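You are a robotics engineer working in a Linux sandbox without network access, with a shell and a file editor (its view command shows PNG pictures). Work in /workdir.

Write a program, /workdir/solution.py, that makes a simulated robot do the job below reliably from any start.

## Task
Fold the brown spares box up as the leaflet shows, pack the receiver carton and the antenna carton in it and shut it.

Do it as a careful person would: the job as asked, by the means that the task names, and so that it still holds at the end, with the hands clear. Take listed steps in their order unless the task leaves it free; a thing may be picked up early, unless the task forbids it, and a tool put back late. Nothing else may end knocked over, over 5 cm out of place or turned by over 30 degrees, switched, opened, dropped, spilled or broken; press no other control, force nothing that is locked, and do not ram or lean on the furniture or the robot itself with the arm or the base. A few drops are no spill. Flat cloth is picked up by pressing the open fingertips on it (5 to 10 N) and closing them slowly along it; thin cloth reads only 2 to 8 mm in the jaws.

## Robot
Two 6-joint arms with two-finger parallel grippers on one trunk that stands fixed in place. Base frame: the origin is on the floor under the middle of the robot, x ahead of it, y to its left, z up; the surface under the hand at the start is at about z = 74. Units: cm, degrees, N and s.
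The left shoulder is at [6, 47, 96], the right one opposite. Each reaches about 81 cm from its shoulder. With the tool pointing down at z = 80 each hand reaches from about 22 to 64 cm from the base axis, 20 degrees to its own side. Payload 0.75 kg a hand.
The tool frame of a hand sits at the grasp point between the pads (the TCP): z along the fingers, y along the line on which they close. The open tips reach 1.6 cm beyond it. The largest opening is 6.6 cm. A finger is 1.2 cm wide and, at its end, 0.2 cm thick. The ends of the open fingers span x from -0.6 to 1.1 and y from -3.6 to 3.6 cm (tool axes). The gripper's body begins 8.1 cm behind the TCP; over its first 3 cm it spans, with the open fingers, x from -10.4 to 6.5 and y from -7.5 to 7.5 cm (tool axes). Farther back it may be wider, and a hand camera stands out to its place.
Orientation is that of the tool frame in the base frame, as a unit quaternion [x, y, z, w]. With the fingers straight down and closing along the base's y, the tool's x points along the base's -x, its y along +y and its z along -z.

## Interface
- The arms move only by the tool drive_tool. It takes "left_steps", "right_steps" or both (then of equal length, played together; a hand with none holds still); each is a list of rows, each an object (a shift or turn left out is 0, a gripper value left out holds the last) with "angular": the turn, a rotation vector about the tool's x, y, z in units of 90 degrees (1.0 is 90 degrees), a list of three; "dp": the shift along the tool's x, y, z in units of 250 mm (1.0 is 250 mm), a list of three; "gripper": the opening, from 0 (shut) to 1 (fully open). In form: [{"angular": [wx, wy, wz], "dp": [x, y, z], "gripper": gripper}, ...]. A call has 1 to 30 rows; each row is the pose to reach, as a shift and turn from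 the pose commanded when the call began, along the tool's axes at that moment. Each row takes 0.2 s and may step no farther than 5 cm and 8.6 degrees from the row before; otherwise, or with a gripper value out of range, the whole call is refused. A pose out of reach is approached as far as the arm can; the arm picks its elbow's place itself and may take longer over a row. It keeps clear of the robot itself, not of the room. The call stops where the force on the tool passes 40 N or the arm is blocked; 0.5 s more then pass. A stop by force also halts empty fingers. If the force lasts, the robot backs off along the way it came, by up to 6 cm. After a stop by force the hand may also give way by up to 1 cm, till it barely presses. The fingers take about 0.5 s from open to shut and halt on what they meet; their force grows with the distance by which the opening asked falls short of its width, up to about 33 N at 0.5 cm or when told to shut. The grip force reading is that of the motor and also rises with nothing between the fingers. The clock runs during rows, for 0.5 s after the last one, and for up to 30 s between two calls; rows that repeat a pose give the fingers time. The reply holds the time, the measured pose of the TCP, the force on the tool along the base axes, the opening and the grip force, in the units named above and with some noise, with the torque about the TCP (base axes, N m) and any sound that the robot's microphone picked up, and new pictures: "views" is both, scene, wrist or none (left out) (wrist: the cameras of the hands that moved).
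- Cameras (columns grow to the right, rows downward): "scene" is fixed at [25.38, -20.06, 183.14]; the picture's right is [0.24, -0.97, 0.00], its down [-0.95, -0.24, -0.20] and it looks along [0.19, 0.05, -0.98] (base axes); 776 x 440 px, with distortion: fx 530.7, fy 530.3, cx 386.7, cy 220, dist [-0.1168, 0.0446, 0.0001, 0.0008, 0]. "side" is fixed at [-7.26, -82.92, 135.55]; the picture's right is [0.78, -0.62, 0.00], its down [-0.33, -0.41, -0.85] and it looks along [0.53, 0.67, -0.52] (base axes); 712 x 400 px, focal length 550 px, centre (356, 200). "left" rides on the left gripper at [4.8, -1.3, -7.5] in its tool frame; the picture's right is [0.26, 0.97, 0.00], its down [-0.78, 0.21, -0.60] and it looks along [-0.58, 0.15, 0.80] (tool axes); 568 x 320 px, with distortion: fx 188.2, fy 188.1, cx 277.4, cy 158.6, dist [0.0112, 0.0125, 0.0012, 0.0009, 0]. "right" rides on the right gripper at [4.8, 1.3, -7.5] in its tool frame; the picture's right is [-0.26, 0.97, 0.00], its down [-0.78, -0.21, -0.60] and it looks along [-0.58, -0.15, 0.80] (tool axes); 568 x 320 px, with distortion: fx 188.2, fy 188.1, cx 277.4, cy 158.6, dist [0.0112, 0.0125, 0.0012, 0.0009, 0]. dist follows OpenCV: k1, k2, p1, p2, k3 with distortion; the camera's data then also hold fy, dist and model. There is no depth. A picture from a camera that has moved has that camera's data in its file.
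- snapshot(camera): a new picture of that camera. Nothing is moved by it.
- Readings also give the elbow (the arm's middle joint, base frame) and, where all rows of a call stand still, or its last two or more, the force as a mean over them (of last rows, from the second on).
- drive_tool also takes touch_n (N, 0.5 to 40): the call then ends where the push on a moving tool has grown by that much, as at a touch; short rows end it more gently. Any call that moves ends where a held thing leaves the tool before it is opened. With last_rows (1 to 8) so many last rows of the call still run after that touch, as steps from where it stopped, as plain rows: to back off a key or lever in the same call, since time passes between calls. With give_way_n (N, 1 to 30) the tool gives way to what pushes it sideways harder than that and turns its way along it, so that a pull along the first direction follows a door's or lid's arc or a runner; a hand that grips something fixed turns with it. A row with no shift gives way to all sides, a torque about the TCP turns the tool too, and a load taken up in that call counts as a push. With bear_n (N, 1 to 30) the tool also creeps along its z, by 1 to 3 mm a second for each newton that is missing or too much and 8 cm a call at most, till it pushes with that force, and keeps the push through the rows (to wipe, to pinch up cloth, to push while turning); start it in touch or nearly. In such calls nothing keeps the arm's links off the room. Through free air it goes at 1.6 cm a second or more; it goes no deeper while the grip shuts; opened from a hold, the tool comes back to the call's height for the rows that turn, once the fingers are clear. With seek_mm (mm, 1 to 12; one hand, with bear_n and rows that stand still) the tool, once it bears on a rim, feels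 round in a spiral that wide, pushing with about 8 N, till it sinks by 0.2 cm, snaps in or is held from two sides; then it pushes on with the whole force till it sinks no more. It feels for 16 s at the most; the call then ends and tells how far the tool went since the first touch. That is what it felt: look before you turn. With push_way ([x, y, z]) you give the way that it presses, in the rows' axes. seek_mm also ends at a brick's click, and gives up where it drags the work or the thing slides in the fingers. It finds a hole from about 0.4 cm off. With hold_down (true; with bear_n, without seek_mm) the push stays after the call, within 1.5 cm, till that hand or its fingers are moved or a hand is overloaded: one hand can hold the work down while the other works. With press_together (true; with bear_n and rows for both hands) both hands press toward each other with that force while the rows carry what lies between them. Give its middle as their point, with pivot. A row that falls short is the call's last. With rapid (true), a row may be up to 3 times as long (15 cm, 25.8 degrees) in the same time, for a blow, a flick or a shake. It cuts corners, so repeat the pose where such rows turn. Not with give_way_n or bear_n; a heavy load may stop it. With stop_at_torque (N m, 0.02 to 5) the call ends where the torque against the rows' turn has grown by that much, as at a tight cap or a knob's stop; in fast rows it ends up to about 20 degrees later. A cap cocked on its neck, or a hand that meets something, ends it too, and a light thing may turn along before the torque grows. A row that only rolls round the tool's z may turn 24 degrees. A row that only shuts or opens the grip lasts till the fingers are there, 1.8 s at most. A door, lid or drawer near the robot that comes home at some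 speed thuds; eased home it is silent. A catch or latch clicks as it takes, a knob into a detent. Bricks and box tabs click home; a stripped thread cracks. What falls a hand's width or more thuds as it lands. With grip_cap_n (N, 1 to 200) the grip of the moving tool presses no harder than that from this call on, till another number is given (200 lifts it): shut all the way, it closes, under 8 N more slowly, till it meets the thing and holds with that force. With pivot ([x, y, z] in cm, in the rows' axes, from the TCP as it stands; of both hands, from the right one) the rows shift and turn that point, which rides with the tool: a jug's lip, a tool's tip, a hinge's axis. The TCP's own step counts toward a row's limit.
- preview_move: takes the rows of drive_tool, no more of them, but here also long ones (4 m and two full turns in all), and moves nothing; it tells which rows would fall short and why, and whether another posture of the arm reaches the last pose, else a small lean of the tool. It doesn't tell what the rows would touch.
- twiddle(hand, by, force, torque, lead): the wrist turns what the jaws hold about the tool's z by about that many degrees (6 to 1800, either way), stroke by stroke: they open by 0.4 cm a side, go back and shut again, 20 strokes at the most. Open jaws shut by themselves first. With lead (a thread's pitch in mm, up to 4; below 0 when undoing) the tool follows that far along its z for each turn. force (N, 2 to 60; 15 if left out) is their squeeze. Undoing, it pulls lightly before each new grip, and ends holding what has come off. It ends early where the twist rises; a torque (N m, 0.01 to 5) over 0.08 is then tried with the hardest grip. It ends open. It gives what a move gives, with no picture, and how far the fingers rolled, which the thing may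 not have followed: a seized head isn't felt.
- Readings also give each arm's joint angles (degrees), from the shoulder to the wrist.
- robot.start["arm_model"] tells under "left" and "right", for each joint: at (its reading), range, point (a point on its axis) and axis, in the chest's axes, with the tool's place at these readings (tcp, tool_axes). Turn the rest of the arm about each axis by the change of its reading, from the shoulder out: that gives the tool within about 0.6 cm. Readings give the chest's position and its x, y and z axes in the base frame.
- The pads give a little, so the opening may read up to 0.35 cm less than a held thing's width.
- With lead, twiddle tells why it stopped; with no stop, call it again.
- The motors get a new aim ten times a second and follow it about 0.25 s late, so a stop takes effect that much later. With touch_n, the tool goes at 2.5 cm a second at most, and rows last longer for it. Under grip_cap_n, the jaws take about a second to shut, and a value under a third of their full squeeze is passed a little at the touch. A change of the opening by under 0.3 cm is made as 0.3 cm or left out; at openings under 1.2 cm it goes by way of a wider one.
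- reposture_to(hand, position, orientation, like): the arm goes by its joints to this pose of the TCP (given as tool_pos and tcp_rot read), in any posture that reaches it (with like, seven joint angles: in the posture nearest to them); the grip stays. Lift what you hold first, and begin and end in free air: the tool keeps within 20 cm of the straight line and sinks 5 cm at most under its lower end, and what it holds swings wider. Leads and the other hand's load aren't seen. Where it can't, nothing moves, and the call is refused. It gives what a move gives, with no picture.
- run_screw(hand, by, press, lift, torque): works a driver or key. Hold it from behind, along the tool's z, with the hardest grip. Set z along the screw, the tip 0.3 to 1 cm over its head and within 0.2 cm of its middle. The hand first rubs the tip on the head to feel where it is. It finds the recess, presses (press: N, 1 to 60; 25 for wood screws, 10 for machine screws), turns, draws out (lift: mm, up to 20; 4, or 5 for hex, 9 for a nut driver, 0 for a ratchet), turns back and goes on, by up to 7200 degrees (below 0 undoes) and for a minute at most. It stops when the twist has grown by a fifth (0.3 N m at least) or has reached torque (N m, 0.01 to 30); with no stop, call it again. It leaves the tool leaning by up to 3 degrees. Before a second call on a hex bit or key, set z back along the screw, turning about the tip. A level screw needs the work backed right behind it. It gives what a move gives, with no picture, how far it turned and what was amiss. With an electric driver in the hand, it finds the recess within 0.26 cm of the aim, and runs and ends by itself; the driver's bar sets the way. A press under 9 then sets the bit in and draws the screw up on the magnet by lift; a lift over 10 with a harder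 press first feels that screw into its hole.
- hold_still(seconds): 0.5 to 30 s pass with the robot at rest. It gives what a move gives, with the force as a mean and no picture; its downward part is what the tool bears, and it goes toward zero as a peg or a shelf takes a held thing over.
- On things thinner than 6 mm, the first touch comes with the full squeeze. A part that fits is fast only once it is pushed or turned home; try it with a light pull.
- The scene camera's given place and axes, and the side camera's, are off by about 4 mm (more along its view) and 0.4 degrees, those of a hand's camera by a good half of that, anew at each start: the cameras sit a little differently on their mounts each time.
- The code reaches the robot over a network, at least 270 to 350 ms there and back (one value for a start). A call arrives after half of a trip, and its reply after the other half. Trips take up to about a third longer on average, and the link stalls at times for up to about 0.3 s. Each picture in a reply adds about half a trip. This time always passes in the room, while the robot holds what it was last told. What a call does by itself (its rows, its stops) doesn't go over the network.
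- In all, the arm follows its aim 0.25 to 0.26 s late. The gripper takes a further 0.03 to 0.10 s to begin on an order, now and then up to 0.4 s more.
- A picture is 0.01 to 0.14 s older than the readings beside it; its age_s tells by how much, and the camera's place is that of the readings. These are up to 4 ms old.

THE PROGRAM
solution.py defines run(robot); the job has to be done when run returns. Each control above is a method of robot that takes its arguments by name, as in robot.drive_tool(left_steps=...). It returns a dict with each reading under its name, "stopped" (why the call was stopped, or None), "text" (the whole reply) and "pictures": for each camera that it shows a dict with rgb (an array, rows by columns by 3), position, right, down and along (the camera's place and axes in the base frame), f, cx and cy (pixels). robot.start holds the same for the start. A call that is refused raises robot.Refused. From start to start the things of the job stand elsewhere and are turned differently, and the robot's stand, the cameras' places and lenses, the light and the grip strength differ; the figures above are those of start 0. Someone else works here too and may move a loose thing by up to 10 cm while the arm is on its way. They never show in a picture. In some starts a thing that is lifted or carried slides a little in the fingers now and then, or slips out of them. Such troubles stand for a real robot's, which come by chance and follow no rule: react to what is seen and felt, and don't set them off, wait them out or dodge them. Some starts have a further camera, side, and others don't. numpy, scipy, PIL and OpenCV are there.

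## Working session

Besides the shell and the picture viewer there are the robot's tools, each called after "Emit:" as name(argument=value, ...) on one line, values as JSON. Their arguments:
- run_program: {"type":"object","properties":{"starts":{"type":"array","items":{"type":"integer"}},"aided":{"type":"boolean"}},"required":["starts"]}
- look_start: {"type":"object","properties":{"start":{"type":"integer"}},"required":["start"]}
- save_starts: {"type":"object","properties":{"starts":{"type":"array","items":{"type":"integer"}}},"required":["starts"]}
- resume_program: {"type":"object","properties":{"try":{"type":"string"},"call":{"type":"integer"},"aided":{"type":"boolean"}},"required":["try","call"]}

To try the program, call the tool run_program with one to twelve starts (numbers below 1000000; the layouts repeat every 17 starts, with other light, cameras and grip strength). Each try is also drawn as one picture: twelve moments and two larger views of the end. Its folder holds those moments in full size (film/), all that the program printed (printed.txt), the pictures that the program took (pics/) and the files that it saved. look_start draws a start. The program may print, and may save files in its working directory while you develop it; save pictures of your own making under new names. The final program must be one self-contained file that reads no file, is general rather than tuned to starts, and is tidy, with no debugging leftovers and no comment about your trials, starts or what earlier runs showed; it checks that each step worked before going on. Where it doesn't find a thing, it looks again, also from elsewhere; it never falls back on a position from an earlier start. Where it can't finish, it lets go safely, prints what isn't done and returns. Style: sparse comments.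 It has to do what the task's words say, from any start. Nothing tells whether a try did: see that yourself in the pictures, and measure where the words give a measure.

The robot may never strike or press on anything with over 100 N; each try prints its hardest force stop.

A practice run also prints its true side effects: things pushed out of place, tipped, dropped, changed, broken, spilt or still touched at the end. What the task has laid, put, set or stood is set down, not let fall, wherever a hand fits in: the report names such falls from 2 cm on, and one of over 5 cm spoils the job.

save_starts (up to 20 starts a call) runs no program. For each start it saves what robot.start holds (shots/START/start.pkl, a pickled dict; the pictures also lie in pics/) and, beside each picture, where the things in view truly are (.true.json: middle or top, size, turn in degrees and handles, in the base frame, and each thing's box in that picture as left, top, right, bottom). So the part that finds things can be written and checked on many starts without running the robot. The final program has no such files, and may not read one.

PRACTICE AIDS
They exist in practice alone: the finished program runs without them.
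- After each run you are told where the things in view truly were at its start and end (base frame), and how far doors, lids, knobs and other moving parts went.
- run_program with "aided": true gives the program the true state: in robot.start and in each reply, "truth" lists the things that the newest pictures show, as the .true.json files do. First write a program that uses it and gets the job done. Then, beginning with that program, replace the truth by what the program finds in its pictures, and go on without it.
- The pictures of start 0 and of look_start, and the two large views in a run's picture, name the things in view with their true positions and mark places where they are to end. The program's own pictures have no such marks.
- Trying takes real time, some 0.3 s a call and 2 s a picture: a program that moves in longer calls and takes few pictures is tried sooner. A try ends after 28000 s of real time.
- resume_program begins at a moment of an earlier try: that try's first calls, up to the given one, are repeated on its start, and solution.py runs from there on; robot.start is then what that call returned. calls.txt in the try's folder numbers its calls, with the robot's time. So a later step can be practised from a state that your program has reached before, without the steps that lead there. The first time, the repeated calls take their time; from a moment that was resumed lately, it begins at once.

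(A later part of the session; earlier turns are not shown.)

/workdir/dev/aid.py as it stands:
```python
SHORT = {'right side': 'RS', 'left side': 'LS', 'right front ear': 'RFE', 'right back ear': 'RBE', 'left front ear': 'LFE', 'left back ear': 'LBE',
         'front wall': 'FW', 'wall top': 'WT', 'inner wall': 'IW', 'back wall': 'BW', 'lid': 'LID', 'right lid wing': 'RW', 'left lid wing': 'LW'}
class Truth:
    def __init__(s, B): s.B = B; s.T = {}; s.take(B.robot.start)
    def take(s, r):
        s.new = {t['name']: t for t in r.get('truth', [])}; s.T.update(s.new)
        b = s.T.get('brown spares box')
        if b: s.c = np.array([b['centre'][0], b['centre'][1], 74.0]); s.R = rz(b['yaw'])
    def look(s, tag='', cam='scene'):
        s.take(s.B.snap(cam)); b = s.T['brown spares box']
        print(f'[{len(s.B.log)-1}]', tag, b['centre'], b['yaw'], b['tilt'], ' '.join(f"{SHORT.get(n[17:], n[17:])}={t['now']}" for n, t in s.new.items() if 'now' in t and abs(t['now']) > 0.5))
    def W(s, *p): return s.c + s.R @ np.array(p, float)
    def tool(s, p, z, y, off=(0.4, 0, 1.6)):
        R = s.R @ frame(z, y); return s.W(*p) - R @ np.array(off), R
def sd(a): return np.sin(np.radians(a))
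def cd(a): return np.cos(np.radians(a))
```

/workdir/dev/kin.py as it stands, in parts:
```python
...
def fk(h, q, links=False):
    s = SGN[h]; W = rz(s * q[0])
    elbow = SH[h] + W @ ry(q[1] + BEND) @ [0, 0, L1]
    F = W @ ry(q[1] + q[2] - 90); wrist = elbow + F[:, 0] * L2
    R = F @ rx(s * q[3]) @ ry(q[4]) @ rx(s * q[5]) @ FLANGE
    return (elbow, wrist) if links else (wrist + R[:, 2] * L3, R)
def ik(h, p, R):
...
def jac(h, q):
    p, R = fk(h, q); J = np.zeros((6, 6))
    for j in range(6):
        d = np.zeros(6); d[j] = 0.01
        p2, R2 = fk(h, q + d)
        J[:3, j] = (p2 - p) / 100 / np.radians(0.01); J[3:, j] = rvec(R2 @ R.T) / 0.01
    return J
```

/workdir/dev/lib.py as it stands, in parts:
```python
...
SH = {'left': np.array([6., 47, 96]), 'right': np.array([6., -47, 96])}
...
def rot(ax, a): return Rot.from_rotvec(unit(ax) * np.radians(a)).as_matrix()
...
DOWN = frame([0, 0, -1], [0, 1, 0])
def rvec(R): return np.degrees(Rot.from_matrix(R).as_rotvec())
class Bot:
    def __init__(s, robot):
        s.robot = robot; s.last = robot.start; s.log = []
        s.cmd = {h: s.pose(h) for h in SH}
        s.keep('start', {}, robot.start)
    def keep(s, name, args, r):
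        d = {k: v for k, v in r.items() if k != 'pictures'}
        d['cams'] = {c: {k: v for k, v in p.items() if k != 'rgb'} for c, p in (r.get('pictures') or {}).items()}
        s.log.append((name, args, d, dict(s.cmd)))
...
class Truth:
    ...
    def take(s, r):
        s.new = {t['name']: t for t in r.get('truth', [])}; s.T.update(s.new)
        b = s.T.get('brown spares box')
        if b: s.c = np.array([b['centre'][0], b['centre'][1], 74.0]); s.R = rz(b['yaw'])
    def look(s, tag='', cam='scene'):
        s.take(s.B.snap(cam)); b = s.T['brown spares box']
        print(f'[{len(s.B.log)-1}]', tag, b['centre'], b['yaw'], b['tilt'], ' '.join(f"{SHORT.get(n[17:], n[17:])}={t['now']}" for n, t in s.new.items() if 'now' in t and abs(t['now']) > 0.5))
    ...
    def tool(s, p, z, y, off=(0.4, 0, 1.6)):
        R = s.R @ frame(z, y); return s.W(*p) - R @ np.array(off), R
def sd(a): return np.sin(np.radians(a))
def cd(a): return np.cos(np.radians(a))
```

```bash
cd /workdir
python3 - <<'E'
s=open('dev/base.py').read()
i=s.index('class Bot:')
open('dev/base.py','w').write(s[:i])
E
cat > dev/bot.py <<'E'
PLAY = np.array([.2, .52, .46, .25, .12, .2])
STIFF = np.array([65, 320, 250, 60, 70, 16.])
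class Bot:
    def __init__(s, robot):
        s.robot = robot; s.last = robot.start; s.log = []
        s.cmd = {h: s.pose(h) for h in SH}
        s.aim = {h: s.pose(h) + (np.zeros(3),) for h in SH}
        s.side = {h: np.zeros(6) for h in SH}
        s.keep('start', {}, robot.start)
    def keep(s, name, args, r):
        d = {k: v for k, v in r.items() if k != 'pictures'}
        d['cams'] = {c: {k: v for k, v in p.items() if k != 'rgb'} for c, p in (r.get('pictures') or {}).items()}
        s.log.append((name, args, d, dict(s.cmd), dict(s.aim)))
    def save(s): pickle.dump(s.log, open('log.pkl', 'wb'))
    def pose(s, h):
        return np.array(s.last[h + '_tool_pos'], float), Rot.from_quat(s.last[h + '_tcp_rot']).as_matrix()
    def call(s, name, **kw):
        r = getattr(s.robot, name)(**kw)
        if 'left_tool_pos' in r or 'right_tool_pos' in r: s.last = {**s.last, **r}
        s.keep(name, kw, r)
        return r
    def sync(s, h, p, R):
        s.cmd[h] = (np.array(p, float), R); s.aim[h] = s.cmd[h] + (np.zeros(3),); q = ik(h, *s.cmd[h])
        return s.call('reposture_to', hand=h, position=list(map(float, p)), orientation=Rot.from_matrix(R).as_quat().tolist(), like=np.insert(q, 2, 0).tolist())
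    def dense(s, h, way, v, w, df):
        p0, R0, F0 = s.aim[h]; out = []
        for p, R, *more in way:
            o = more[0] if more else {}
            p = np.asarray(p, float); rv = rvec(R0.T @ R); F = np.asarray(o.get('F', (0, 0, 0)), float)
            n = o.get('n') or max(1, int(np.ceil(max(np.linalg.norm(p - p0) / o.get('v', v), np.linalg.norm(rv) / w, np.linalg.norm(F - F0) / df))))
            for i in range(1, n + 1):
                out.append((p0 + (p - p0) * i / n, R0 @ Rot.from_rotvec(np.radians(rv) * i / n).as_matrix(), F0 + (F - F0) * i / n, o.get('g')))
            p0, R0, F0 = p, R, F
        return out
    def order(s, h, p, R, F):
        p0, R0, F0 = s.aim[h]; q0 = ik(h, p0, R0); q = ik(h, p, R); J = jac(h, q)[:3]
        dq = q - q0; dt = J.T @ (F - F0)
        s.side[h] = np.clip(s.side[h] + dq / 0.15 + np.degrees(dt / STIFF) / 0.3 * (np.abs(dq) < 0.1), -1, 1)
        s.aim[h] = (p, R, F)
        return fk(h, q + PLAY * s.side[h] + np.degrees(J.T @ F / STIFF))
    def go(s, v=3.0, w=7.0, df=4.0, hold=0, left=None, right=None, **kw):
        P = {h: s.dense(h, way, v, w, df) for h, way in (('left', left), ('right', right)) if way}
        n = max(len(x) for x in P.values()) + hold
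        for h in P: P[h] += [P[h][-1]] * (n - len(P[h]))
        views = kw.pop('views', None)
        for k in range(0, n, 24):
            args = dict(kw)
            if views and k + 24 >= n: args['views'] = views
            for h in P:
                p0, R0 = s.cmd[h]; rows = []
                for p, R, F, g in P[h][k:k + 24]:
                    p, R = s.order(h, p, R, F)
                    row = {'dp': (R0.T @ (p - p0) / 25).tolist(), 'angular': (rvec(R0.T @ R) / 90).tolist()}
                    if g is not None: row['gripper'] = float(g)
                    rows.append(row)
                args[h + '_steps'] = rows; s.cmd[h] = (p, R)
            r = s.call('drive_tool', **args)
            odd = [l for l in r['text'].split('\n') if 'reach' in l or 'sound' in l or 'heard' in l]
            if odd: print('  NOTE', odd)
            if r['stopped']:
                print('  STOP', r['stopped'][:80])
                for h in P: s.cmd[h] = s.pose(h); s.aim[h] = s.cmd[h] + (np.zeros(3),)
                break
        return r
    def show(s, h, tag=''):
        p, R = s.pose(h); pc, Rc, F = s.aim[h]
        print(f"[{len(s.log)-1}] {tag} {h[0]} err={p-pc} rot={np.round(rvec(R@Rc.T),1)} F={np.array(s.last.get(h+'_mean force', s.last[h+'_wrist_force']))}")
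    def snap(s, c): return s.call('snapshot', camera=c)
E
cat > mk.sh <<'E'
#!/bin/sh
cd /workdir/dev; cat base.py kin.py bot.py aid.py > lib.py; cat lib.py "$@" > ../solution.py
E
cat > dev/e2.py <<'E'
def run(robot):
    B = Bot(robot); T = Truth(B)
    try:
        B.sync('left', [38, 25, 95], DOWN); B.sync('right', [34, -10, 95], DOWN); B.show('left'); B.show('right')
        hold = lambda z: T.tool((-4, -4, z), [0, sd(30), -cd(30)], [1, 0, 0])
        B.go(left=[hold(8), hold(2)]); B.show('left')
        B.go(left=[hold(0.3) + ({'v': .5},), hold(0.3) + ({'F': [0, 0, -25]},)], hold=2); B.show('left')
        good = None
        for t, F, n in ((8, 13, 2), (15, 13, 2), (4, 13, 4), (15, 7, 2), (8, 9, 1), (15, 13, 1)):
            T.look('', 'left')
            sc = lambda x, z: T.tool((x, -1, z), [-sd(t), 0, -cd(t)], [1, 0, 0], (0.4, 3.3, 1.6))
            def attempt():
                B.go(right=[sc(15, 8), sc(15, 1.5)])
                B.go(right=[sc(15, 0) + ({'v': .5, 'F': [0, 0, -3]},)], hold=2); B.show('right', 'down')
                p, R = B.pose('right'); inw = T.R @ [-1, 0, 0]
                B.go(right=[(p + inw * 1.15, R, {'F': inw * F + [0, 0, -1], 'n': 5})], hold=3); B.show('right', 'push')
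                p, R = B.pose('right')
                def arc(a, f, r=5.7): return (p + inw * (5.7 - r * cd(a)) + [0, 0, r * sd(a)], R, {'F': f * (inw * cd(a) - [0, 0, sd(a)]), 'n': n})
                B.go(right=[arc(7, F), arc(14, F), arc(21, F / 2, 5.4), arc(28, 0, 5)], hold=2); B.show('right', 'up')
                T.look(f't={t} F={F} n={n}', 'right')
                return T.T['brown spares box right side']['now'] > 10
            ok = attempt()
            B.go(right=[sc(16, 1.5), sc(16, 8)]); T.look('  left alone', 'right')
            if T.T['brown spares box right side']['now'] > 1:
                B.go(right=[sc(12.5, 8), sc(12.5, 1), sc(12.5, 0.3) + ({'F': [0, 0, -5], 'v': .5},), sc(12.5, 8)]); T.look('  pressed', 'right')
    finally:
        B.save()
E
./mk.sh e2.py
```

```text
(no output)
```

Emit:
run_program(starts=[10], aided=true)

```text
start 10: the program ran to its end; ended at 86 s after 52 calls; force stops 1, the hardest at 42 N; side effects: spares box right side is still touched; picture: runs/007_start10/film.png
truly, at the start (base frame, cm): brown spares box middle [40.5, 1.8, 74.1], turned 164.0 degrees; receiver carton middle [33.3, 29.1, 74.8], turned -5.0 degrees; brown spares box inside top [40.5, 1.6, 74.3], turned 164.0 degrees; antenna carton middle [49.5, 30.0, 74.8], turned -103.0 degrees; brown spares box back wall middle [37.4, -9.3, 74.1], turned to -0.0 degrees (shut 90.0, open 0.0); brown spares box right back ear middle [26.9, -6.0, 74.1], turned to 0.0 degrees (shut 90.0, open 0.0); brown spares box right side middle [29.9, 4.8, 74.1], turned to -0.0 degrees (shut 90.0, open 0.0); brown spares box left back ear middle [48.0, -12.1, 74.1], turned to 0.0 degrees (shut 90.0, open 0.0); brown spares box left side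 middle [51.1, -1.3, 74.1], turned to -0.0 degrees (shut 90.0, open 0.0); brown spares box lid middle [34.3, -19.9, 74.1], turned to 0.0 degrees (shut 90.0, open 0.0); brown spares box right lid wing middle [24.7, -17.5, 74.1], turned to 0.0 degrees (shut 90.0, open 0.0); brown spares box front wall middle [43.7, 12.8, 74.1], turned to -0.0 degrees (shut 90.0, open 0.0); brown spares box right front ear middle [33.1, 15.6, 74.1], turned to -0.0 degrees (shut 90.0, open 0.0); brown spares box wall top middle [44.6, 15.9, 74.1], turned to -0.0 degrees (shut 90.0, open 0.0); brown spares box left lid wing middle [43.8, -23.0, 74.1], turned to 0.0 degrees (shut 90.0, open 0.0); brown spares box left front ear middle [54.2, 9.5, 74.1], turned to -0.0 degrees (shut 90.0, open 0.0)
truly, at the end (base frame, cm): brown spares box middle [56.8, 1.5, 74.2], turned -171.0 degrees; receiver carton middle [33.3, 29.1, 74.8], turned -5.0 degrees; brown spares box inside top [56.8, 1.3, 74.3], turned -171.0 degrees; antenna carton middle [49.5, 30.0, 74.8], turned -103.0 degrees; brown spares box right front ear middle [44.2, 11.0, 74.2], turned to 0.1 degrees (shut 90.0, open 0.0); brown spares box right side middle [45.9, -0.2, 74.2], turned to -0.0 degrees (shut 90.0, open 0.0); brown spares box front wall middle [55.1, 12.9, 74.2], turned to 0.0 degrees (shut 90.0, open 0.0); brown spares box wall top middle [54.6, 16.0, 74.2], turned to 0.0 degrees (shut 90.0, open 0.0); brown spares box inner wall middle [54.1, 19.2, 74.2], turned to 0.0 degrees (shut 90.0, open 0.0); brown spares box right back ear middle [47.6, -11.3, 74.2], turned to 0.1 degrees (shut 90.0, open 0.0); brown spares box back wall middle [58.5, -9.9, 74.2], turned to -0.0 degrees (shut 90.0, open 0.0); brown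 spares box left front ear middle [66.0, 14.3, 74.2], turned to 0.1 degrees (shut 90.0, open 0.0); brown spares box left side middle [67.7, 3.1, 74.2], turned to -0.0 degrees (shut 90.0, open 0.0); brown spares box left back ear middle [69.3, -8.0, 74.2], turned to 0.1 degrees (shut 90.0, open 0.0); brown spares box right lid wing middle [50.4, -22.6, 74.2], turned to 0.0 degrees (shut 90.0, open 0.0); brown spares box lid middle [60.1, -20.8, 74.1], turned to 0.0 degrees (shut 90.0, open 0.0)
truly, parts that move: brown spares box back wall turns from 90 (shut) to 0 (open) degrees: -0 at the start, -0 to -0 on the way, -0 at the end; brown spares box right back ear turns from 90 (shut) to 0 (open) degrees: 0 at the start, 0 to 0.1 on the way, 0.1 at the end; brown spares box right side turns from 90 (shut) to 0 (open) degrees: -0 at the start, -0 to 0.4 on the way, -0 at the end; brown spares box left back ear turns from 90 (shut) to 0 (open) degrees: 0 at the start, 0 to 0.1 on the way, 0.1 at the end; brown spares box left side turns from 90 (shut) to 0 (open) degrees: -0 at the start, -0 to 0.3 on the way, -0 at the end; brown spares box lid turns from 90 (shut) to 0 (open) degrees: 0 at the start, 0 to 0 on the way, 0 at the end; brown spares box right lid wing turns from 90 (shut) to 0 (open) degrees: 0 at the start, 0 to 0.1 on the way, 0 at the end; brown spares box front wall turns from 90 (shut) to 0 (open) degrees: -0 at the start, -0 to 0.4 on the way, 0 at the end
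  1.3 -0.1] F=[0.1 0.  5.8]
[4]  l err=[-0.05 -0.03  0.52] rot=[-0.3  0.8  0.6] F=[ 5.29 -1.08 38.63]
[5]  [41.0, 1.1, 74.1] 164.0 0 
[7] down r err=[-0.28 -0.6   0.18] rot=[-1.6  0.5  0.6] F=[ -3.97 -10.89  22.27]
[8] push r err=[ 0.07 -0.06 -0.01] rot=[-0.   0.1 -0.3] F=[-14.     5.95   7.97]
  STOP stopped in row 5 (left hand): the force on the tool passed its limit at 42 N (th
[9] up r err=[0. 0. 0.] rot=[0. 0. 0.] F=[-14.     5.95   7.97]
[10] t=8 F=13 n=2 [41.3, 1.0, 74.1] 165.0 0 
[12]   left alone [41.3, 1.0, 74.1] 165.0 0 
[13]  [41.3, 1.0, 74.1] 165.0 0 
[15] down r err=[-0.14  0.    0.03] rot=[-0.  -0.5  0.4] F=[-1.85 -5.45  6.87]
[16] push r err=[ 6.17 -3.21  0.21] rot=[-0.5 -1.9 -5.4] F=[-1.23 -0.49  0.48]
[17] up r err=[ 0.1  -0.1  -0.39] rot=[ 0.   0.2 -0.6] F=[ 0.5   0.9  -3.56]
[18] t=15 F=13 n=2 [52.8, 1.2, 74.1] -174.0 0 
[20]   left alone [52.8, 1.2, 74.1] -174.0 0 
[21]  [52.8, 1.2, 74.1] -174.0 0 
[23] down r err=[0.63 0.76 2.07] rot=[ 2.1 -1.8 -0.2] F=[ -7.21 -10.41  18.25]
  NOTE ['right hand out of reach, approached as far as the arm can: row 5 (row 5: the arm would meet the other arm; short by 1.3 cm and 1.0 degrees)']
[24] push r err=[0.23 0.38 0.17] rot=[ 0.7 -1.1  0.6] F=[ -7.21 -10.41  18.25]
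[25] up r err=[-1.58  0.85  0.26] rot=[0.6 0.9 1.1] F=[-13.46 -17.34   2.74]
[26] t=4 F=13 n=4 [53.3, 1.5, 74.2] -175.0 0 
[28]   left alone [53.0, 1.4, 74.1] -174.0 0 
[29]  [53.0, 1.4, 74.1] -174.0 0 
[31] down r err=[-1.5   0.42  0.03] rot=[-0.5  0.8  1.2] F=[-2.84 -3.97 13.35]
[32] push r err=[ 1.49 -0.82  0.05] rot=[ 0.9 -0.2 -1.5] F=[-5.29 -6.21  3.69]
[33] up r err=[-0.93  0.36 -0.39] rot=[-0.   0.9  0.4] F=[ -7.18 -11.78   1.7 ]
[34] t=15 F=7 n=2 [53.0, 1.4, 74.1] -174.0 0 
[36]   left alone [53.0, 1.4, 74.1] -174.0 0 
[37]  [53.0, 1.4, 74.1] -174.0 0 
[39] down r err=[-0.95  0.34  0.17] rot=[-0.3  0.4  0.9] F=[ 1.47  2.2  14.1 ]
[40] push r err=[-0.21  0.18  0.03] rot=[ 0.2 -0.4  0.5] F=[-15.17 -12.55   5.86]
[41] up r err=[-1.27  0.59 -0.4 ] rot=[0.1 0.9 0.6] F=[ -9.5  -13.4    1.55]
[42] t=8 F=9 n=1 [53.1, 1.4, 74.2] -174.0 0 
[44]   left alone [52.9, 1.3, 74.2] -173.0 0 
[45]  [52.9, 1.3, 74.2] -173.0 0 
[47] down r err=[-1.36  0.25  0.04] rot=[-0.6  0.6  1.3] F=[ -7.2  -11.86  13.93]
[48] push r err=[ 3.06 -1.94  0.12] rot=[ 0.6 -0.9 -2.7] F=[-7.71 -8.65  2.5 ]
[49] up r err=[-1.26  0.44 -0.53] rot=[0.2 1.  0.6] F=[-6.76 -9.94  0.86]
[50] t=15 F=13 n=1 [56.8, 1.4, 74.2] -171.0 0 
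[52]   left alone [56.8, 1.5, 74.2] -171.0 0
```

```bash
cd /workdir/dev; cat > t.py <<'E'
from lib import *
import sys
L=pickle.load(open(f'../runs/007_start10/log.pkl','rb'))
for i,(n,a,d,cmd,aim) in enumerate(L[:20]):
  for h in SH:
    if h+'_tool_pos' not in d or (h+'_steps' not in a and a.get('hand')!=h): continue
    p=np.array(d[h+'_tool_pos']);R=Rot.from_quat(d[h+'_tcp_rot']).as_matrix()
    q=ik(h,p,R); qc=ik(h,*cmd[h]); qa=ik(h,*aim[h][:2])
    tau=jac(h,q).T@np.r_[d.get(h+'_mean force',d[h+'_wrist_force']),d[h+'_ft_torque']]
    print(i,n[:3],h[0],'q-qa',q-qa,'q-qc',q-qc,'tau',tau)
print(L[1][2]['text'][-300:])
E
python3 t.py
```

```text
1 rep l q-qa [ 0.41  0.23  0.03 -0.19  0.28  0.36] q-qc [ 0.41  0.23  0.03 -0.19  0.28  0.36] tau [ 0.07 -0.69 -0.64  0.12 -0.05  0.08]
2 rep r q-qa [ 0.38  1.92 -0.04 -0.11  0.19  0.52] q-qc [ 0.38  1.92 -0.04 -0.11  0.19  0.52] tau [-0.02  0.09 -2.52  0.12 -1.98  0.08]
3 dri l q-qa [-0.06  0.69  0.88 -0.14  0.13 -0.05] q-qc [-0.26  0.17  0.42 -0.39  0.25  0.15] tau [-0.04 -3.02 -1.44  0.49  0.21  0.11]
4 dri l q-qa [-0.14 -0.49  0.06  0.49  0.7   0.69] q-qc [-0.34 -3.54 -2.05  2.63  0.84  0.89] tau [ -1.44 -21.45 -11.42   3.32   0.43   0.47]
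6 dri r q-qa [ 0.03  1.09  0.43  0.04  0.32 -0.42] q-qc [-0.17  0.57 -0.03  0.29  0.44 -0.62] tau [ 0.17 -3.35 -1.77 -0.   -0.03 -0.12]
7 dri r q-qa [ 0.08 -0.47  0.6  -0.03  1.5  -0.69] q-qc [-0.12 -1.3  -0.06  0.14  1.61 -0.89] tau [ -0.02 -10.02  -2.43  -0.07   2.73  -0.54]
8 dri r q-qa [-0.11  0.05 -0.08  0.07  0.13  0.17] q-qc [6.58 0.28 0.27 2.63 0.17 0.37] tau [ 8.67 -4.35 -2.03  3.03  0.11  0.01]
9 dri r q-qa [ 0.92  1.54  1.54  0.14 -2.1   1.65] q-qc [ 1.12  2.06  2.   -0.11 -2.22  1.85] tau [ 0.23 -2.06 -1.13  0.12 -0.01 -0.07]
11 dri r q-qa [ 0.45  0.55  0.29 -0.32 -0.67  0.36] q-qc [ 0.25  1.07  0.75 -0.57 -0.79  0.56] tau [ 0.08  1.72  0.6   0.09 -0.32  0.07]
14 dri r q-qa [ 0.21 -0.25  0.35 -0.28 -0.67  0.17] q-qc [ 0.01 -0.77 -0.11 -0.03 -0.55 -0.03] tau [ 0.09 -1.5  -0.89 -0.09 -0.09 -0.06]
15 dri r q-qa [ 0.29 -0.33  0.7  -0.55 -0.47  0.19] q-qc [ 0.09 -1.16  0.05 -0.44 -0.35 -0.01] tau [-0.17 -2.68 -0.11 -0.09  1.22 -0.18]
16 dri r q-qa [-6.28 -0.22  0.41 -2.08 -0.49 -0.  ] q-qc [ 0.44 -0.1  -0.03  0.35 -0.4   0.2 ] tau [ 0.33 -0.03  0.21  0.25  0.25  0.1 ]
17 dri r q-qa [-0.2   0.45 -0.17  0.2  -0.11  0.38] q-qc [ 0.    0.97  0.29 -0.05 -0.23  0.58] tau [ 0.04  1.89  0.76  0.12 -0.19  0.01]
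19 dri r q-qa [ 0.14  0.19  0.75  0.43 -0.88  0.39] q-qc [ 0.34  0.71  1.21  0.18 -1.    0.59] tau [ 0.15  1.62  0.65  0.11 -0.17  0.04]
_force: [0.9, 0.9, 0.0]
right_ft_torque: [0.04, 0.03, -0.02]
right_grip_width: 6.59
right_grasp_force: 0.0
right_joint angles: [56.5, 37.5, 0.0, 48.2, 0.1, 95.6, 55.8]
right_elbow: [18.7, -27.9, 116.21]
chest position: [0.01, 0.0, 96.0]
chest axes: [[1.0, 0.0, 0.0], [0.0, 1.0, 0.0], [0.0, 0.0, 1.0]]
```

```bash
cd /workdir; cat > dev/e3.py <<'E'
import bot_dummy if False else None
E
cat > dev/e3.py <<'E'
def run(robot):
    global PLAY
    B = Bot(robot); PLAY = PLAY * 0
    try:
        P = {'left': np.array([44., 19, 79]), 'right': np.array([31., -5, 79])}
        R0 = {'left': rot([1, 0, 0], -20) @ DOWN, 'right': rot([1, 0, 0], 20) @ DOWN}
        B.go(**{h: [(P[h] + [0, 0, 10], R0[h], {'g': 0}), (P[h], R0[h])] for h in SH}, hold=3)
        for h in SH:
            r = B.go(**{h: [(P[h] - [0, 0, 5], R0[h])]}, v=0.4, touch_n=5)
        B.call('hold_still', seconds=1)
        A = {h: B.cmd[h] for h in SH}
        for d in ([0, 0, -.3], [0, 0, -.6], [0, 0, -1], [0, 0, -1.5], None, [0, 0, -2], [2, 0, -1.5], [-2, 0, -1.5], [0, 1, -1.5], [0, -1, -1.5], [0, 0, -1], [0, 0, -.5], [0, 0, 0], [0, 0, .5], [0, 0, 1], [0, 0, 2], None, [0, 0, 3], [0, 0, 2.5], [0, 0, 2], [0, 0, 1.5], [0, 0, 1], [0, 0, .5], [0, 0, 0]):
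            if d is None: B.call('hold_still', seconds=4); continue
            B.go(**{h: [(A[h][0] + d, A[h][1])] for h in SH}, v=1, hold=4)
        p, R = B.cmd['left']
        r = B.call('drive_tool', left_steps=[{}] * 10, bear_n=15, hold_down=True, push_way=(R.T @ [0, 0, -1]).tolist()); print(r['text'][:900])
        B.call('hold_still', seconds=2)
        B.go(left=[(p + [0, 0, 5], R)], hold=3)
        B.go(left=[(p + [0, 0, 3], R)], hold=3)
    finally:
        B.save()
E
./mk.sh e3.py
```

```text
(no output)
```

Emit:
run_program(starts=[4])

```text
start 4: the program ran to its end; ended at 73 s after 32 calls; force stops 3, the hardest at 40 N; side effects: none; picture: runs/008_start4/film.png
truly, at the start (base frame, cm): brown spares box middle [47.3, -31.6, 74.2], turned 166.0 degrees; receiver carton middle [34.9, 8.1, 74.8], turned -129.0 degrees; brown spares box inside top [47.2, -31.7, 74.3], turned 166.0 degrees; antenna carton middle [45.0, 4.9, 74.8], turned 84.0 degrees; brown spares box right side middle [36.6, -28.8, 74.1], turned to -0.0 degrees (shut 90.0, open 0.0); brown spares box right front ear middle [39.4, -17.9, 74.2], turned to -0.0 degrees (shut 90.0, open 0.0); brown spares box front wall middle [50.2, -20.4, 74.1], turned to -0.0 degrees (shut 90.0, open 0.0); brown spares box right back ear middle [33.8, -39.7, 74.1], turned to 0.0 degrees (shut 90.0, open 0.0); brown spares box wall top middle [51.0, -17.3, 74.1], turned to 0.0 degrees (shut 90.0, open 0.0); brown spares box back wall middle [44.4, -42.7, 74.2], turned to 0.0 degrees (shut 90.0, open 0.0); brown spares box inner wall middle [51.7, -14.3, 74.1], turned to 0.0 degrees (shut 90.0, open 0.0); brown spares box left side middle [58.0, -34.3, 74.1], turned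 to -0.0 degrees (shut 90.0, open 0.0); brown spares box left front ear middle [60.7, -23.4, 74.2], turned to -0.0 degrees (shut 90.0, open 0.0); brown spares box left back ear middle [55.1, -45.2, 74.1], turned to 0.0 degrees (shut 90.0, open 0.0); grey cell spacer middle [54.0, 28.5, 75.0], turned -90.0 degrees; brown spares box right lid wing middle [32.0, -51.2, 74.2], turned to 0.0 degrees (shut 90.0, open 0.0)
truly, at the end (base frame, cm): brown spares box middle [47.3, -31.6, 74.2], turned 166.0 degrees; receiver carton middle [34.9, 8.1, 74.8], turned -129.0 degrees; brown spares box inside top [47.2, -31.7, 74.3], turned 166.0 degrees; antenna carton middle [45.0, 4.9, 74.8], turned 84.0 degrees; grey cell spacer middle [54.0, 28.5, 75.0], turned -90.0 degrees; brown spares box right front ear middle [39.4, -17.9, 74.2], turned to -0.0 degrees (shut 90.0, open 0.0); blue pack lid middle [62.7, 28.5, 75.7], turned -90.0 degrees; brown spares box inner wall middle [51.7, -14.3, 74.1], turned to 0.0 degrees (shut 90.0, open 0.0); brown spares box wall top middle [51.0, -17.3, 74.1], turned to 0.0 degrees (shut 90.0, open 0.0); brown spares box front wall middle [50.2, -20.4, 74.1], turned to -0.0 degrees (shut 90.0, open 0.0); brown spares box right side middle [36.6, -28.8, 74.1], turned to -0.0 degrees (shut 90.0, open 0.0); orange fuse middle [69.7, 29.5, 75.9], turned -90.0 degrees; gold thumb nut middle [64.2, 40.8, 74.6], turned -90.0 degrees; cell holder middle [56.0, 47.0, 79.4], turned -90.0 degrees; gold thumb nut middle [69.2, 40.8, 74.6], turned -90.0 degrees; brown spares box left front ear middle [60.7, -23.4, 74.2], turned to -0.0 degrees (shut 90.0, open 0.0)
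truly, parts that move: brown spares box right side turns from 90 (shut) to 0 (open) degrees: -0 at the start, -0 to -0 on the way, -0 at the end; brown spares box right front ear turns from 90 (shut) to 0 (open) degrees: -0 at the start, -0 to -0 on the way, -0 at the end; brown spares box front wall turns from 90 (shut) to 0 (open) degrees: -0 at the start, -0 to -0 on the way, -0 at the end; brown spares box right back ear turns from 90 (shut) to 0 (open) degrees: 0 at the start, 0 to 0 on the way, 0 at the end; brown spares box wall top turns from 90 (shut) to 0 (open) degrees: 0 at the start, 0 to 0 on the way, 0 at the end; brown spares box back wall turns from 90 (shut) to 0 (open) degrees: 0 at the start, 0 to 0 on the way, 0 at the end; brown spares box inner wall turns from 90 (shut) to 0 (open) degrees: 0 at the start, 0 to 0 on the way, 0 at the end; brown spares box left side turns from 90 (shut) to 0 (open) degrees: -0 at the start, -0 to -0 on the way, -0 at the end
  STOP stopped in row 13 (left hand): the force on the tool changed by as much as was a
  STOP stopped in row 13 (right hand): the force on the tool changed by as much as was 
  STOP stopped in row 2 (right hand): the force on the tool passed its limit at 40 N (t
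  STOP stopped in row 5 (right hand): the force on the tool passed its limit at 40 N (t
  STOP stopped in row 4 (left hand): the force on the tool passed its limit at 40 N (th
clock: 66.1
left_tool_pos: [43.95, 18.86, 75.33]
left_tcp_rot: [-0.006, 0.982, -0.187, -0.001]
left_wrist_force: [-10.0, 6.3, 17.5]
left_mean force: [-10.14, 7.22, 16.6]
left_still pressing with: 15
left_ft_torque: [0.04, 0.08, -0.05]
left_grip_width: 0.0
left_grasp_force: 0.1
left_joint angles: [28.7, 37.7, 0.0, 100.0, 33.1, 36.1, 3.4]
left_elbow: [26.2, 35.89, 116.09]
right_tool_pos: [31.59, -4.79, 76.04]
right_tcp_rot: [0.004, 0.984, 0.177, 0.008]
right_wrist_force: [-1.6, -0.7, 2.4]
right_mean force: [-1.05, -0.87, 2.87]
right_ft_torque: [-0.07, 0.07, -0.03]
right_grip_width: 0.11
right_grasp_force: 0.1
right_joint angles: [54.4, 36.7, 0.0, 99.7, 23.6, 28.3, 35.4]
right_elbow: [19.19, -28.52, 116.5]
left joints allow a turn about the tool's z of: [180.0, -170.0]
chest position: [-0.04, -0.01, 96.02]
chest axes: [[1.0, 0.0, 0.0004], [0.0, 1.0, 0.0], [-0.0004, 0.0, 1.0]]
stops so far:
```

```bash
cd /workdir/dev; cat > t.py <<'E'
from lib import *
import sys
L=pickle.load(open(f'../runs/008_start4/log.pkl','rb'))
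np.set_printoptions(precision=1)
for h in SH:
  for i,(n,a,d,cmd,aim) in enumerate(L):
    if i<3 or (h=='right' and i>16): continue
    p=np.array(d[h+'_tool_pos']);R=Rot.from_quat(d[h+'_tcp_rot']).as_matrix()
    q=ik(h,p,R); qc=ik(h,*cmd[h]); F=np.array(d.get(h+'_mean force',d[h+'_wrist_force']))
    tau=jac(h,q).T@np.r_[F,d[h+'_ft_torque']]
    print(i,n[0],h[0],'S' if d['stopped'] else '','%.2f %.2f'%(cmd[h][0][2],p[2]),'dq',np.array2string((q-qc)[:5],precision=2),'tau',tau[:5])
print(L[2][2]['stopped'])
E
python3 t.py | sed 's/  */ /g'
```

```text
3 d l S 75.31 75.34 dq [ 0.01 -0.1 -0.02 -0.82 0.57] tau [-0. 0. 0.5 -0.1 0.3]
4 h l 75.31 75.34 dq [ 0.02 -0.1 -0.04 -0.83 0.57] tau [ 0.1 -0.2 0.1 -0. 0.1]
5 d l 75.01 75.32 dq [-0.03 -0.4 -0.11 -0.75 0.64] tau [ 0.2 -0.7 -0.3 0.1 0.2]
6 d l 74.71 75.30 dq [-0.03 -0.77 -0.09 -1.02 0.94] tau [-0.1 -2.2 -0.1 0. 0.5]
7 d l 74.31 75.27 dq [-0.11 -1.27 -0.03 -1.12 1.32] tau [-0.1 -4.6 0.5 0. 1.5]
8 d l 73.81 75.25 dq [-0.22 -1.97 0.2 -1.11 1.76] tau [-0.3 -7. 0.9 0. 2.3]
9 h l 73.81 75.25 dq [-0.25 -1.94 0.13 -1.12 1.89] tau [-0.2 -7. 0.9 0. 2.3]
10 d l 73.31 75.23 dq [-0.36 -2.59 0.26 -1.16 2.4 ] tau [-0.6 -9.7 0.5 0. 3. ]
11 d l S 73.81 75.30 dq [ 0.79 -3.84 4.24 0.73 0.45] tau [-0.5 -2.1 -1.8 0.1 -0.4]
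12 d l 73.81 75.32 dq [-1.24 -1.32 -0.91 0.93 -0.88] tau [-1.7 -6.8 -5.2 0.6 -1.2]
13 d l S 73.81 75.30 dq [ 0.81 -2.01 0.58 1.23 -0.27] tau [ 1.3 -6. 0. 0.4 1.9]
14 d l S 73.81 75.51 dq [-0.98 -2.63 1.13 0.07 1.21] tau [-0.2 -0. -0.4 0. -0.3]
15 d l 74.31 75.30 dq [-0.05 -1.22 0.2 0.94 0.19] tau [-0. -5.8 -2.4 0.5 0.4]
16 d l 74.81 75.31 dq [-0.05 -0.56 0.17 1.41 -0.34] tau [ 0.4 -3.7 -2.5 0.6 -0.2]
17 d l 75.31 75.35 dq [-0.03 0.02 0.09 1.2 -0.65] tau [ 0.5 -1.4 -2. 0.4 -0.7]
18 d l 75.81 75.36 dq [-0.15 0.57 0.13 0.87 -0.62] tau [-0.2 -0. -2.1 0.2 -1.3]
19 d l 76.31 75.51 dq [-0.14 0.88 0.33 0.73 -0.46] tau [-0.2 0.8 -1.7 0.1 -1.3]
20 d l 77.31 76.47 dq [-0.18 0.85 0.48 0.75 -0.56] tau [-0.4 1. -1.3 0. -1.2]
21 h l 77.31 76.52 dq [-0.22 0.75 0.55 0.73 -0.54] tau [-0.1 1. -0.9 0. -0.9]
22 d l 78.31 77.53 dq [-0.19 0.69 0.64 0.71 -0.56] tau [-0.4 0.7 -1.5 0. -1.2]
23 d l 77.81 77.57 dq [-0.19 0.03 0.59 0.41 -0.35] tau [ 0. -0.4 -1.3 0.2 -0.6]
24 d l 77.31 77.53 dq [-0.26 -0.53 0.6 0.55 -0.31] tau [ 0.2 -1. -0.3 0.2 0.2]
25 d l 76.81 76.98 dq [-0.26 -0.46 0.56 0.43 -0.14] tau [ 0.2 -0.8 0. 0.1 0.3]
26 d l 76.31 76.38 dq [-0.26 -0.32 0.56 0.53 -0.26] tau [ 0.3 -0.9 0. 0.1 0.4]
27 d l 75.81 75.98 dq [-0.31 -0.5 0.69 0.68 -0.32] tau [ 0.3 -0.9 0.1 0.1 0.4]
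28 d l 75.31 75.38 dq [-0.29 -0.38 0.69 0.6 -0.3 ] tau [ 0.3 -0.8 0.3 0.1 0.5]
29 d l 75.31 75.33 dq [-0.53 -0.19 0.56 1.29 -0.02] tau [ 0.2 -5.1 1.2 -0. 2.1]
30 h l 75.31 75.33 dq [-0.51 -0.19 0.55 1.29 -0.02] tau [ 0. -5.2 1.4 0. 2.1]
31 d l 80.31 78.47 dq [-0.39 1.97 0.78 1.13 -1.6 ] tau [-0.5 1.4 -0.3 -0.1 -0.7]
32 d l 78.31 77.76 dq [-0.41 0.51 0.55 1.13 -1.2 ] tau [-0. -0.8 -0.1 0.1 0.3]
3 d r S 74.00 75.70 dq [-0.15 -2.05 -0.38 -2.48 1.58] tau [-0. 0.3 0.6 -0.1 0.2]
4 h r 75.70 75.70 dq [ 0.04 0.02 -0.12 -0.48 0.21] tau [-0.1 -0.2 -0.7 0. -0.4]
5 d r 75.40 75.71 dq [-0.01 -0.42 0.02 -0.3 0.37] tau [ 0.2 -0.7 -0. 0. 0.2]
6 d r 75.10 75.69 dq [-0.01 -0.76 -0. -0.49 0.53] tau [ 0. -2. -0.4 0.1 0.3]
7 d r 74.70 75.67 dq [-0.13 -1.26 0.08 -0.24 0.91] tau [-0.1 -4.5 -0.4 0.1 0.9]
8 d r 74.20 75.66 dq [-0.21 -1.92 0.14 -0.4 1.49] tau [-0.2 -7.8 0.8 0. 2.1]
9 h r 74.20 75.66 dq [-0.18 -1.89 0.08 -0.41 1.52] tau [-0.1 -8.1 0.8 0.1 2.2]
10 d r 73.70 75.65 dq [-0.24 -2.59 0.27 -0.41 1.89] tau [ -0.3 -10.5 1.3 0. 3.1]
11 d r S 74.20 75.73 dq [ 2.05 -3.27 3.03 0.7 -0.63] tau [-0.3 -0.8 -1.6 0.2 -0.6]
12 d r 74.20 75.68 dq [-1.73 -1.29 -0.66 0.59 -0.77] tau [-1.8 -5.9 -5.2 0.1 -1.9]
13 d r S 74.20 75.79 dq [-0.61 -2.66 1.58 1.22 0.71] tau [-0.7 -9.2 2.8 -0.2 3.3]
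14 d r S 74.20 75.73 dq [ 0.86 -0.97 -1.71 -0.51 0.68] tau [-0.1 -0.5 0.5 -0.1 0.3]
15 d r 74.70 75.72 dq [ 0.17 -1.14 -0.06 0.03 -0.11] tau [ 0.5 -3. 0.5 0.1 0.9]
16 d r 75.20 75.72 dq [ 0.18 -0.41 -0.29 0.15 -0.35] tau [ 0.5 -1.4 -0. 0.1 0.3]
stopped in row 13 (left hand): the force on the tool changed by as much as was asked; the commanded pose now lies on the row's line, as far along as the tool got
```

```bash
cd /workdir/dev; cat > t.py <<'E'
from lib import *
from scipy.optimize import least_squares
segs=[('008_start4','left',4,11),('008_start4','right',4,11),('008_start4','left',15,29),('008_start4','right',15,29),('006_start10','left',1,15),('006_start10','right',1,15),('006_start6','left',1,15),('006_start6','right',1,15),('007_start10','right',6,9),('007_start10','right',11,23),('005_start10','right',2,39),('004_start10','right',2,23),('002_start0','right',15,25)]
D=[]
for k,(run,h,a,b) in enumerate(segs):
  L=pickle.load(open(f'../runs/{run}/log.pkl','rb'))
  for e in L[a:b]:
    d,cmd=e[2],e[3]
    if h+'_tool_pos' not in d: continue
    p=np.array(d[h+'_tool_pos']);R=Rot.from_quat(d[h+'_tcp_rot']).as_matrix()
    q=ik(h,p,R); qc=ik(h,*cmd[h]); F=np.array(d.get(h+'_mean force',d[h+'_wrist_force']))
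    D.append(np.r_[k,q-qc,jac(h,q).T@np.r_[F,d[h+'_ft_torque']]])
D=np.array(D); S=D[:,0].astype(int)
for j in range(6):
    dq,t=D[:,1+j],D[:,7+j]
    t0=[.3,.8,.8,.2,.3,.1][j]
    A=np.column_stack([t,np.tanh(t/t0),np.eye(len(segs))[S]])
    r=least_squares(lambda x:A@x-dq,np.zeros(A.shape[1]),loss='soft_l1',f_scale=.2)
    print(j,'k',round(57.3/r.x[0]),'dead',r.x[1].round(2),'sd',r.fun.std().round(2),'range',t.min().round(1),t.max().round(1),'offs',r.x[2:].round(1))
E
python3 t.py | sed 's/  */ /g'
```

```text
0 k 73 dead -0.11 sd 0.17 range -0.6 8.7 offs [-0.1 -0.1 -0.2 -0. -0. -0.3 -0.1 -0.2 -0.2 0.2 -0. -0. 0.1]
1 k 248 dead 0.36 sd 0.44 range -10.7 2.1 offs [ 0.1 0.2 0.3 0.2 -0. 0. -0.2 -0. 1.6 -0. 0.2 0.7 0.4]
2 k -1164 dead 0.6 sd 0.22 range -2.9 3.5 offs [-0.1 0. 0.7 0.1 -0. 0.4 0. 0.5 0.5 0.3 0.1 -0.2 -0.3]
3 k 78 dead 0.04 sd 0.19 range -0.4 3.0 offs [-1.1 -0.4 0.6 -0.1 0.6 1.2 0.3 1.3 0.3 -0. -0. -0.3 -0.1]
4 k 605 dead 0.03 sd 0.33 range -2.4 4.0 offs [ 1.2 0.8 -0.4 -0. 0.1 -0.3 -0.1 -0.1 0.5 -0.6 0.1 0.4 0.7]
5 k 1032 dead 0.45 sd 0.2 range -0.5 0.2 offs [ 0.6 0.5 -0.4 0.2 -0.4 -0.9 -0.2 -0.8 -0.2 0.3 -0. -0. 0.3]
```

```bash
cd /workdir
python3 - <<'E'
s=open('dev/bot.py').read()
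s=s.replace("np.array([65, 320, 250, 60, 70, 16.])","np.array([73, 250, 220, 75, 95, 16.])")
s=s.replace("left=None, right=None, **kw):","left=None, right=None, free=False, **kw):")
s=s.replace("""                break
        return r
""","""                return r
        for h in P:
            if free is True or free == h:
                s.cmd[h] = fk(h, ik(h, *s.cmd[h]) + 0.8 * (ik(h, *s.pose(h)) - ik(h, *s.aim[h][:2])))
        return r
    def press(s, h, p, R, F, **o):
        up = np.array([0, 0, 1.])
        s.go(**{h: [(p + 2.5 * up, R, o)]}, hold=2, free=True)
        s.go(**{h: [(p + 1.2 * up, R)]}, v=.5, hold=2, free=True)
        s.go(**{h: [(p - 0.3 * up, R)]}, v=.5, hold=2)
        p, R = s.pose(h)
        s.aim[h] = (p, R, -3 * up)
        s.go(**{h: [(p, R, {'F': -F * up})]}, hold=2)
""")
open('dev/bot.py','w').write(s)
E
cat > dev/e2.py <<'E'
def run(robot):
    B = Bot(robot); T = Truth(B)
    try:
        hold = lambda z: T.tool((-4, -4, z), [0, sd(30), -cd(30)], [1, 0, 0])
        B.go(left=[hold(10)], right=[([30, -10, 95], DOWN)], free=True, hold=2)
        B.press('left', *hold(0.3), 20); B.show('left')
        for t, F, n in ((8, 11, 2), (15, 11, 2), (4, 11, 4), (15, 7, 2), (8, 8, 1), (15, 11, 1)):
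            T.take(B.snap('left'))
            if T.c[0] > 44: break
            sc = lambda x, z: T.tool((x, -1, z), [-sd(t), 0, -cd(t)], [1, 0, 0], (0.4, 3.3, 1.6))
            def attempt():
                B.go(right=[sc(15, 8)])
                B.press('right', *sc(15, 0), 2); B.show('right', 'down')
                p, R = B.pose('right'); inw = T.R @ [-1, 0, 0]
                B.go(right=[(p + inw * 1.15, R, {'F': inw * F + [0, 0, -1], 'n': 5})], hold=3); B.show('right', 'push')
                p, R = B.pose('right')
                def arc(a, f, r=5.7): return (p + inw * (5.7 - r * cd(a)) + [0, 0, r * sd(a)], R, {'F': f * (inw * cd(a) - [0, 0, sd(a)]), 'n': n})
                B.go(right=[arc(7, F), arc(14, F), arc(21, F / 2, 5.4), arc(28, 0, 5)], hold=2)
                T.look(f't={t} F={F} n={n}', 'right')
            attempt()
            B.go(right=[sc(16, 1.5), sc(16, 8)]); T.look('  left alone', 'right')
            if T.T['brown spares box right side']['now'] > 1:
                B.go(right=[sc(12.5, 8), sc(12.5, 1), sc(12.5, 0.3) + ({'F': [0, 0, -5], 'v': .5},), sc(12.5, 8)]); T.look('  pressed', 'right')
    finally:
        B.save()
E
./mk.sh e2.py
```

```text
(no output)
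```

Emit:
run_program(starts=[10], aided=true)

```text
start 10: the program ran to its end; ended at 117 s after 71 calls; force stops 0; side effects: spares box is still touched; picture: runs/009_start10/film.png
truly, at the start (base frame, cm): brown spares box middle [40.5, 1.8, 74.1], turned 164.0 degrees; receiver carton middle [33.3, 29.1, 74.8], turned -5.0 degrees; brown spares box inside top [40.5, 1.6, 74.3], turned 164.0 degrees; antenna carton middle [49.5, 30.0, 74.8], turned -103.0 degrees; brown spares box back wall middle [37.4, -9.3, 74.1], turned to -0.0 degrees (shut 90.0, open 0.0); brown spares box right back ear middle [26.9, -6.0, 74.1], turned to 0.0 degrees (shut 90.0, open 0.0); brown spares box right side middle [29.9, 4.8, 74.1], turned to -0.0 degrees (shut 90.0, open 0.0); brown spares box left back ear middle [48.0, -12.1, 74.1], turned to 0.0 degrees (shut 90.0, open 0.0); brown spares box left side middle [51.1, -1.3, 74.1], turned to -0.0 degrees (shut 90.0, open 0.0); brown spares box lid middle [34.3, -19.9, 74.1], turned to 0.0 degrees (shut 90.0, open 0.0); brown spares box right lid wing middle [24.7, -17.5, 74.1], turned to 0.0 degrees (shut 90.0, open 0.0); brown spares box front wall middle [43.7, 12.8, 74.1], turned to -0.0 degrees (shut 90.0, open 0.0); brown spares box right front ear middle [33.1, 15.6, 74.1], turned to -0.0 degrees (shut 90.0, open 0.0); brown spares box wall top middle [44.6, 15.9, 74.1], turned to -0.0 degrees (shut 90.0, open 0.0); brown spares box left lid wing middle [43.8, -23.0, 74.1], turned to 0.0 degrees (shut 90.0, open 0.0); brown spares box left front ear middle [54.2, 9.5, 74.1], turned to -0.0 degrees (shut 90.0, open 0.0)
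truly, at the end (base frame, cm): brown spares box middle [41.0, 1.3, 74.1], turned 165.0 degrees; receiver carton middle [33.3, 29.1, 74.8], turned -5.0 degrees; brown spares box inside top [40.9, 1.1, 74.3], turned 165.0 degrees; antenna carton middle [49.5, 30.0, 74.8], turned -103.0 degrees; brown spares box front wall middle [44.0, 12.4, 74.2], turned to 0.2 degrees (shut 90.0, open 0.0); brown spares box left side middle [51.6, -1.6, 74.2], turned to 0.0 degrees (shut 90.0, open 0.0); brown spares box left front ear middle [54.6, 9.3, 74.2], turned to 0.0 degrees (shut 90.0, open 0.0); brown spares box right side middle [30.3, 4.2, 74.1], turned to 0.0 degrees (shut 90.0, open 0.0); brown spares box wall top middle [44.9, 15.5, 74.2], turned to -0.0 degrees (shut 90.0, open 0.0); brown spares box inner wall middle [45.7, 18.5, 74.2], turned to -0.0 degrees (shut 90.0, open 0.0); brown spares box right front ear middle [33.3, 15.1, 74.2], turned to 0.0 degrees (shut 90.0, open 0.0); brown spares box right back ear middle [27.4, -6.6, 74.2], turned to 0.0 degrees (shut 90.0, open 0.0); brown spares box back wall middle [37.9, -9.8, 74.1], turned to 0.0 degrees (shut 90.0, open 0.0); brown spares box left back ear middle [48.6, -12.5, 74.2], turned to 0.0 degrees (shut 90.0, open 0.0); brown spares box right lid wing middle [25.3, -18.1, 74.2], turned to 0.0 degrees (shut 90.0, open 0.0); brown spares box lid middle [35.0, -20.4, 74.1], turned to -0.0 degrees (shut 90.0, open 0.0)
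truly, parts that move: brown spares box back wall turns from 90 (shut) to 0 (open) degrees: -0 at the start, -0 to -0 on the way, 0 at the end; brown spares box right back ear turns from 90 (shut) to 0 (open) degrees: 0 at the start, 0 to 0 on the way, 0 at the end; brown spares box right side turns from 90 (shut) to 0 (open) degrees: -0 at the start, -0 to 0.8 on the way, 0 at the end; brown spares box left back ear turns from 90 (shut) to 0 (open) degrees: 0 at the start, 0 to 0 on the way, 0 at the end; brown spares box left side turns from 90 (shut) to 0 (open) degrees: -0 at the start, -0 to -0 on the way, 0 at the end; brown spares box lid turns from 90 (shut) to 0 (open) degrees: 0 at the start, 0 to 0 on the way, -0 at the end; brown spares box right lid wing turns from 90 (shut) to 0 (open) degrees: 0 at the start, 0 to 0 on the way, 0 at the end; brown spares box front wall turns from 90 (shut) to 0 (open) degrees: -0 at the start, -0 to 0.2 on the way, 0.2 at the end
[5]  l err=[-0.02  0.02 -0.04] rot=[-0.1  0.2  0.4] F=[ 1.22 -0.61 22.73]
[11] down r err=[0.   0.01 0.01] rot=[-0.1 -0.1  0.1] F=[0.72 1.97 6.85]
[12] push r err=[ 0.06 -0.03 -0.03] rot=[-0.2  0.5 -0.4] F=[-17.36 -11.6    3.97]
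[14] t=8 F=11 n=2 [40.8, 1.4, 74.1] 164.0 0 
[16]   left alone [40.8, 1.4, 74.1] 164.0 0 
[22] down r err=[-0.02  0.01  0.  ] rot=[-0.  -0.2  0.1] F=[0.59 0.58 5.91]
[23] push r err=[ 0.   -0.03  0.02] rot=[ 0.1  0.2 -0.3] F=[-16.96 -12.55   5.99]
[25] t=15 F=11 n=2 [40.9, 1.3, 74.1] 164.0 0 
[27]   left alone [40.9, 1.3, 74.1] 164.0 0 
[33] down r err=[0.   0.01 0.01] rot=[0. 0. 0.] F=[2.53 5.22 7.61]
[34] push r err=[-0.12  0.04  0.01] rot=[-0.   0.3 -0. ] F=[-16.12  -7.78   3.42]
[36] t=4 F=11 n=4 [40.9, 1.3, 74.1] 164.0 0 
[38]   left alone [40.9, 1.3, 74.1] 164.0 0 
[44] down r err=[0.   0.   0.01] rot=[0. 0. 0.] F=[-3.1  -8.9   5.24]
[45] push r err=[ 0.08 -0.02 -0.02] rot=[ 0.   0.7 -0.1] F=[-12.92 -11.64   4.59]
[47] t=15 F=7 n=2 [40.9, 1.3, 74.1] 164.0 0 RS=0.8
[49]   left alone [40.9, 1.3, 74.1] 164.0 0 RS=0.8
[55] down r err=[0.   0.01 0.  ] rot=[-0.2  0.  -0. ] F=[-0.46 -2.18  6.02]
[56] push r err=[-0.16  0.02  0.01] rot=[-0.1  0.2 -0.1] F=[-8.12  0.22  3.67]
[58] t=8 F=8 n=1 [40.9, 1.3, 74.1] 164.0 0 
[60]   left alone [40.9, 1.3, 74.1] 164.0 0 
[66] down r err=[0.   0.   0.01] rot=[-0.1 -0.1 -0.2] F=[-3.1  -8.85  4.56]
[67] push r err=[ 0.33 -0.15 -0.04] rot=[-0.   0.3 -0.8] F=[-15.66 -10.2    3.92]
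[69] t=15 F=11 n=1 [41.0, 1.3, 74.1] 165.0 0 
[71]   left alone [41.0, 1.3, 74.1] 165.0 0
```

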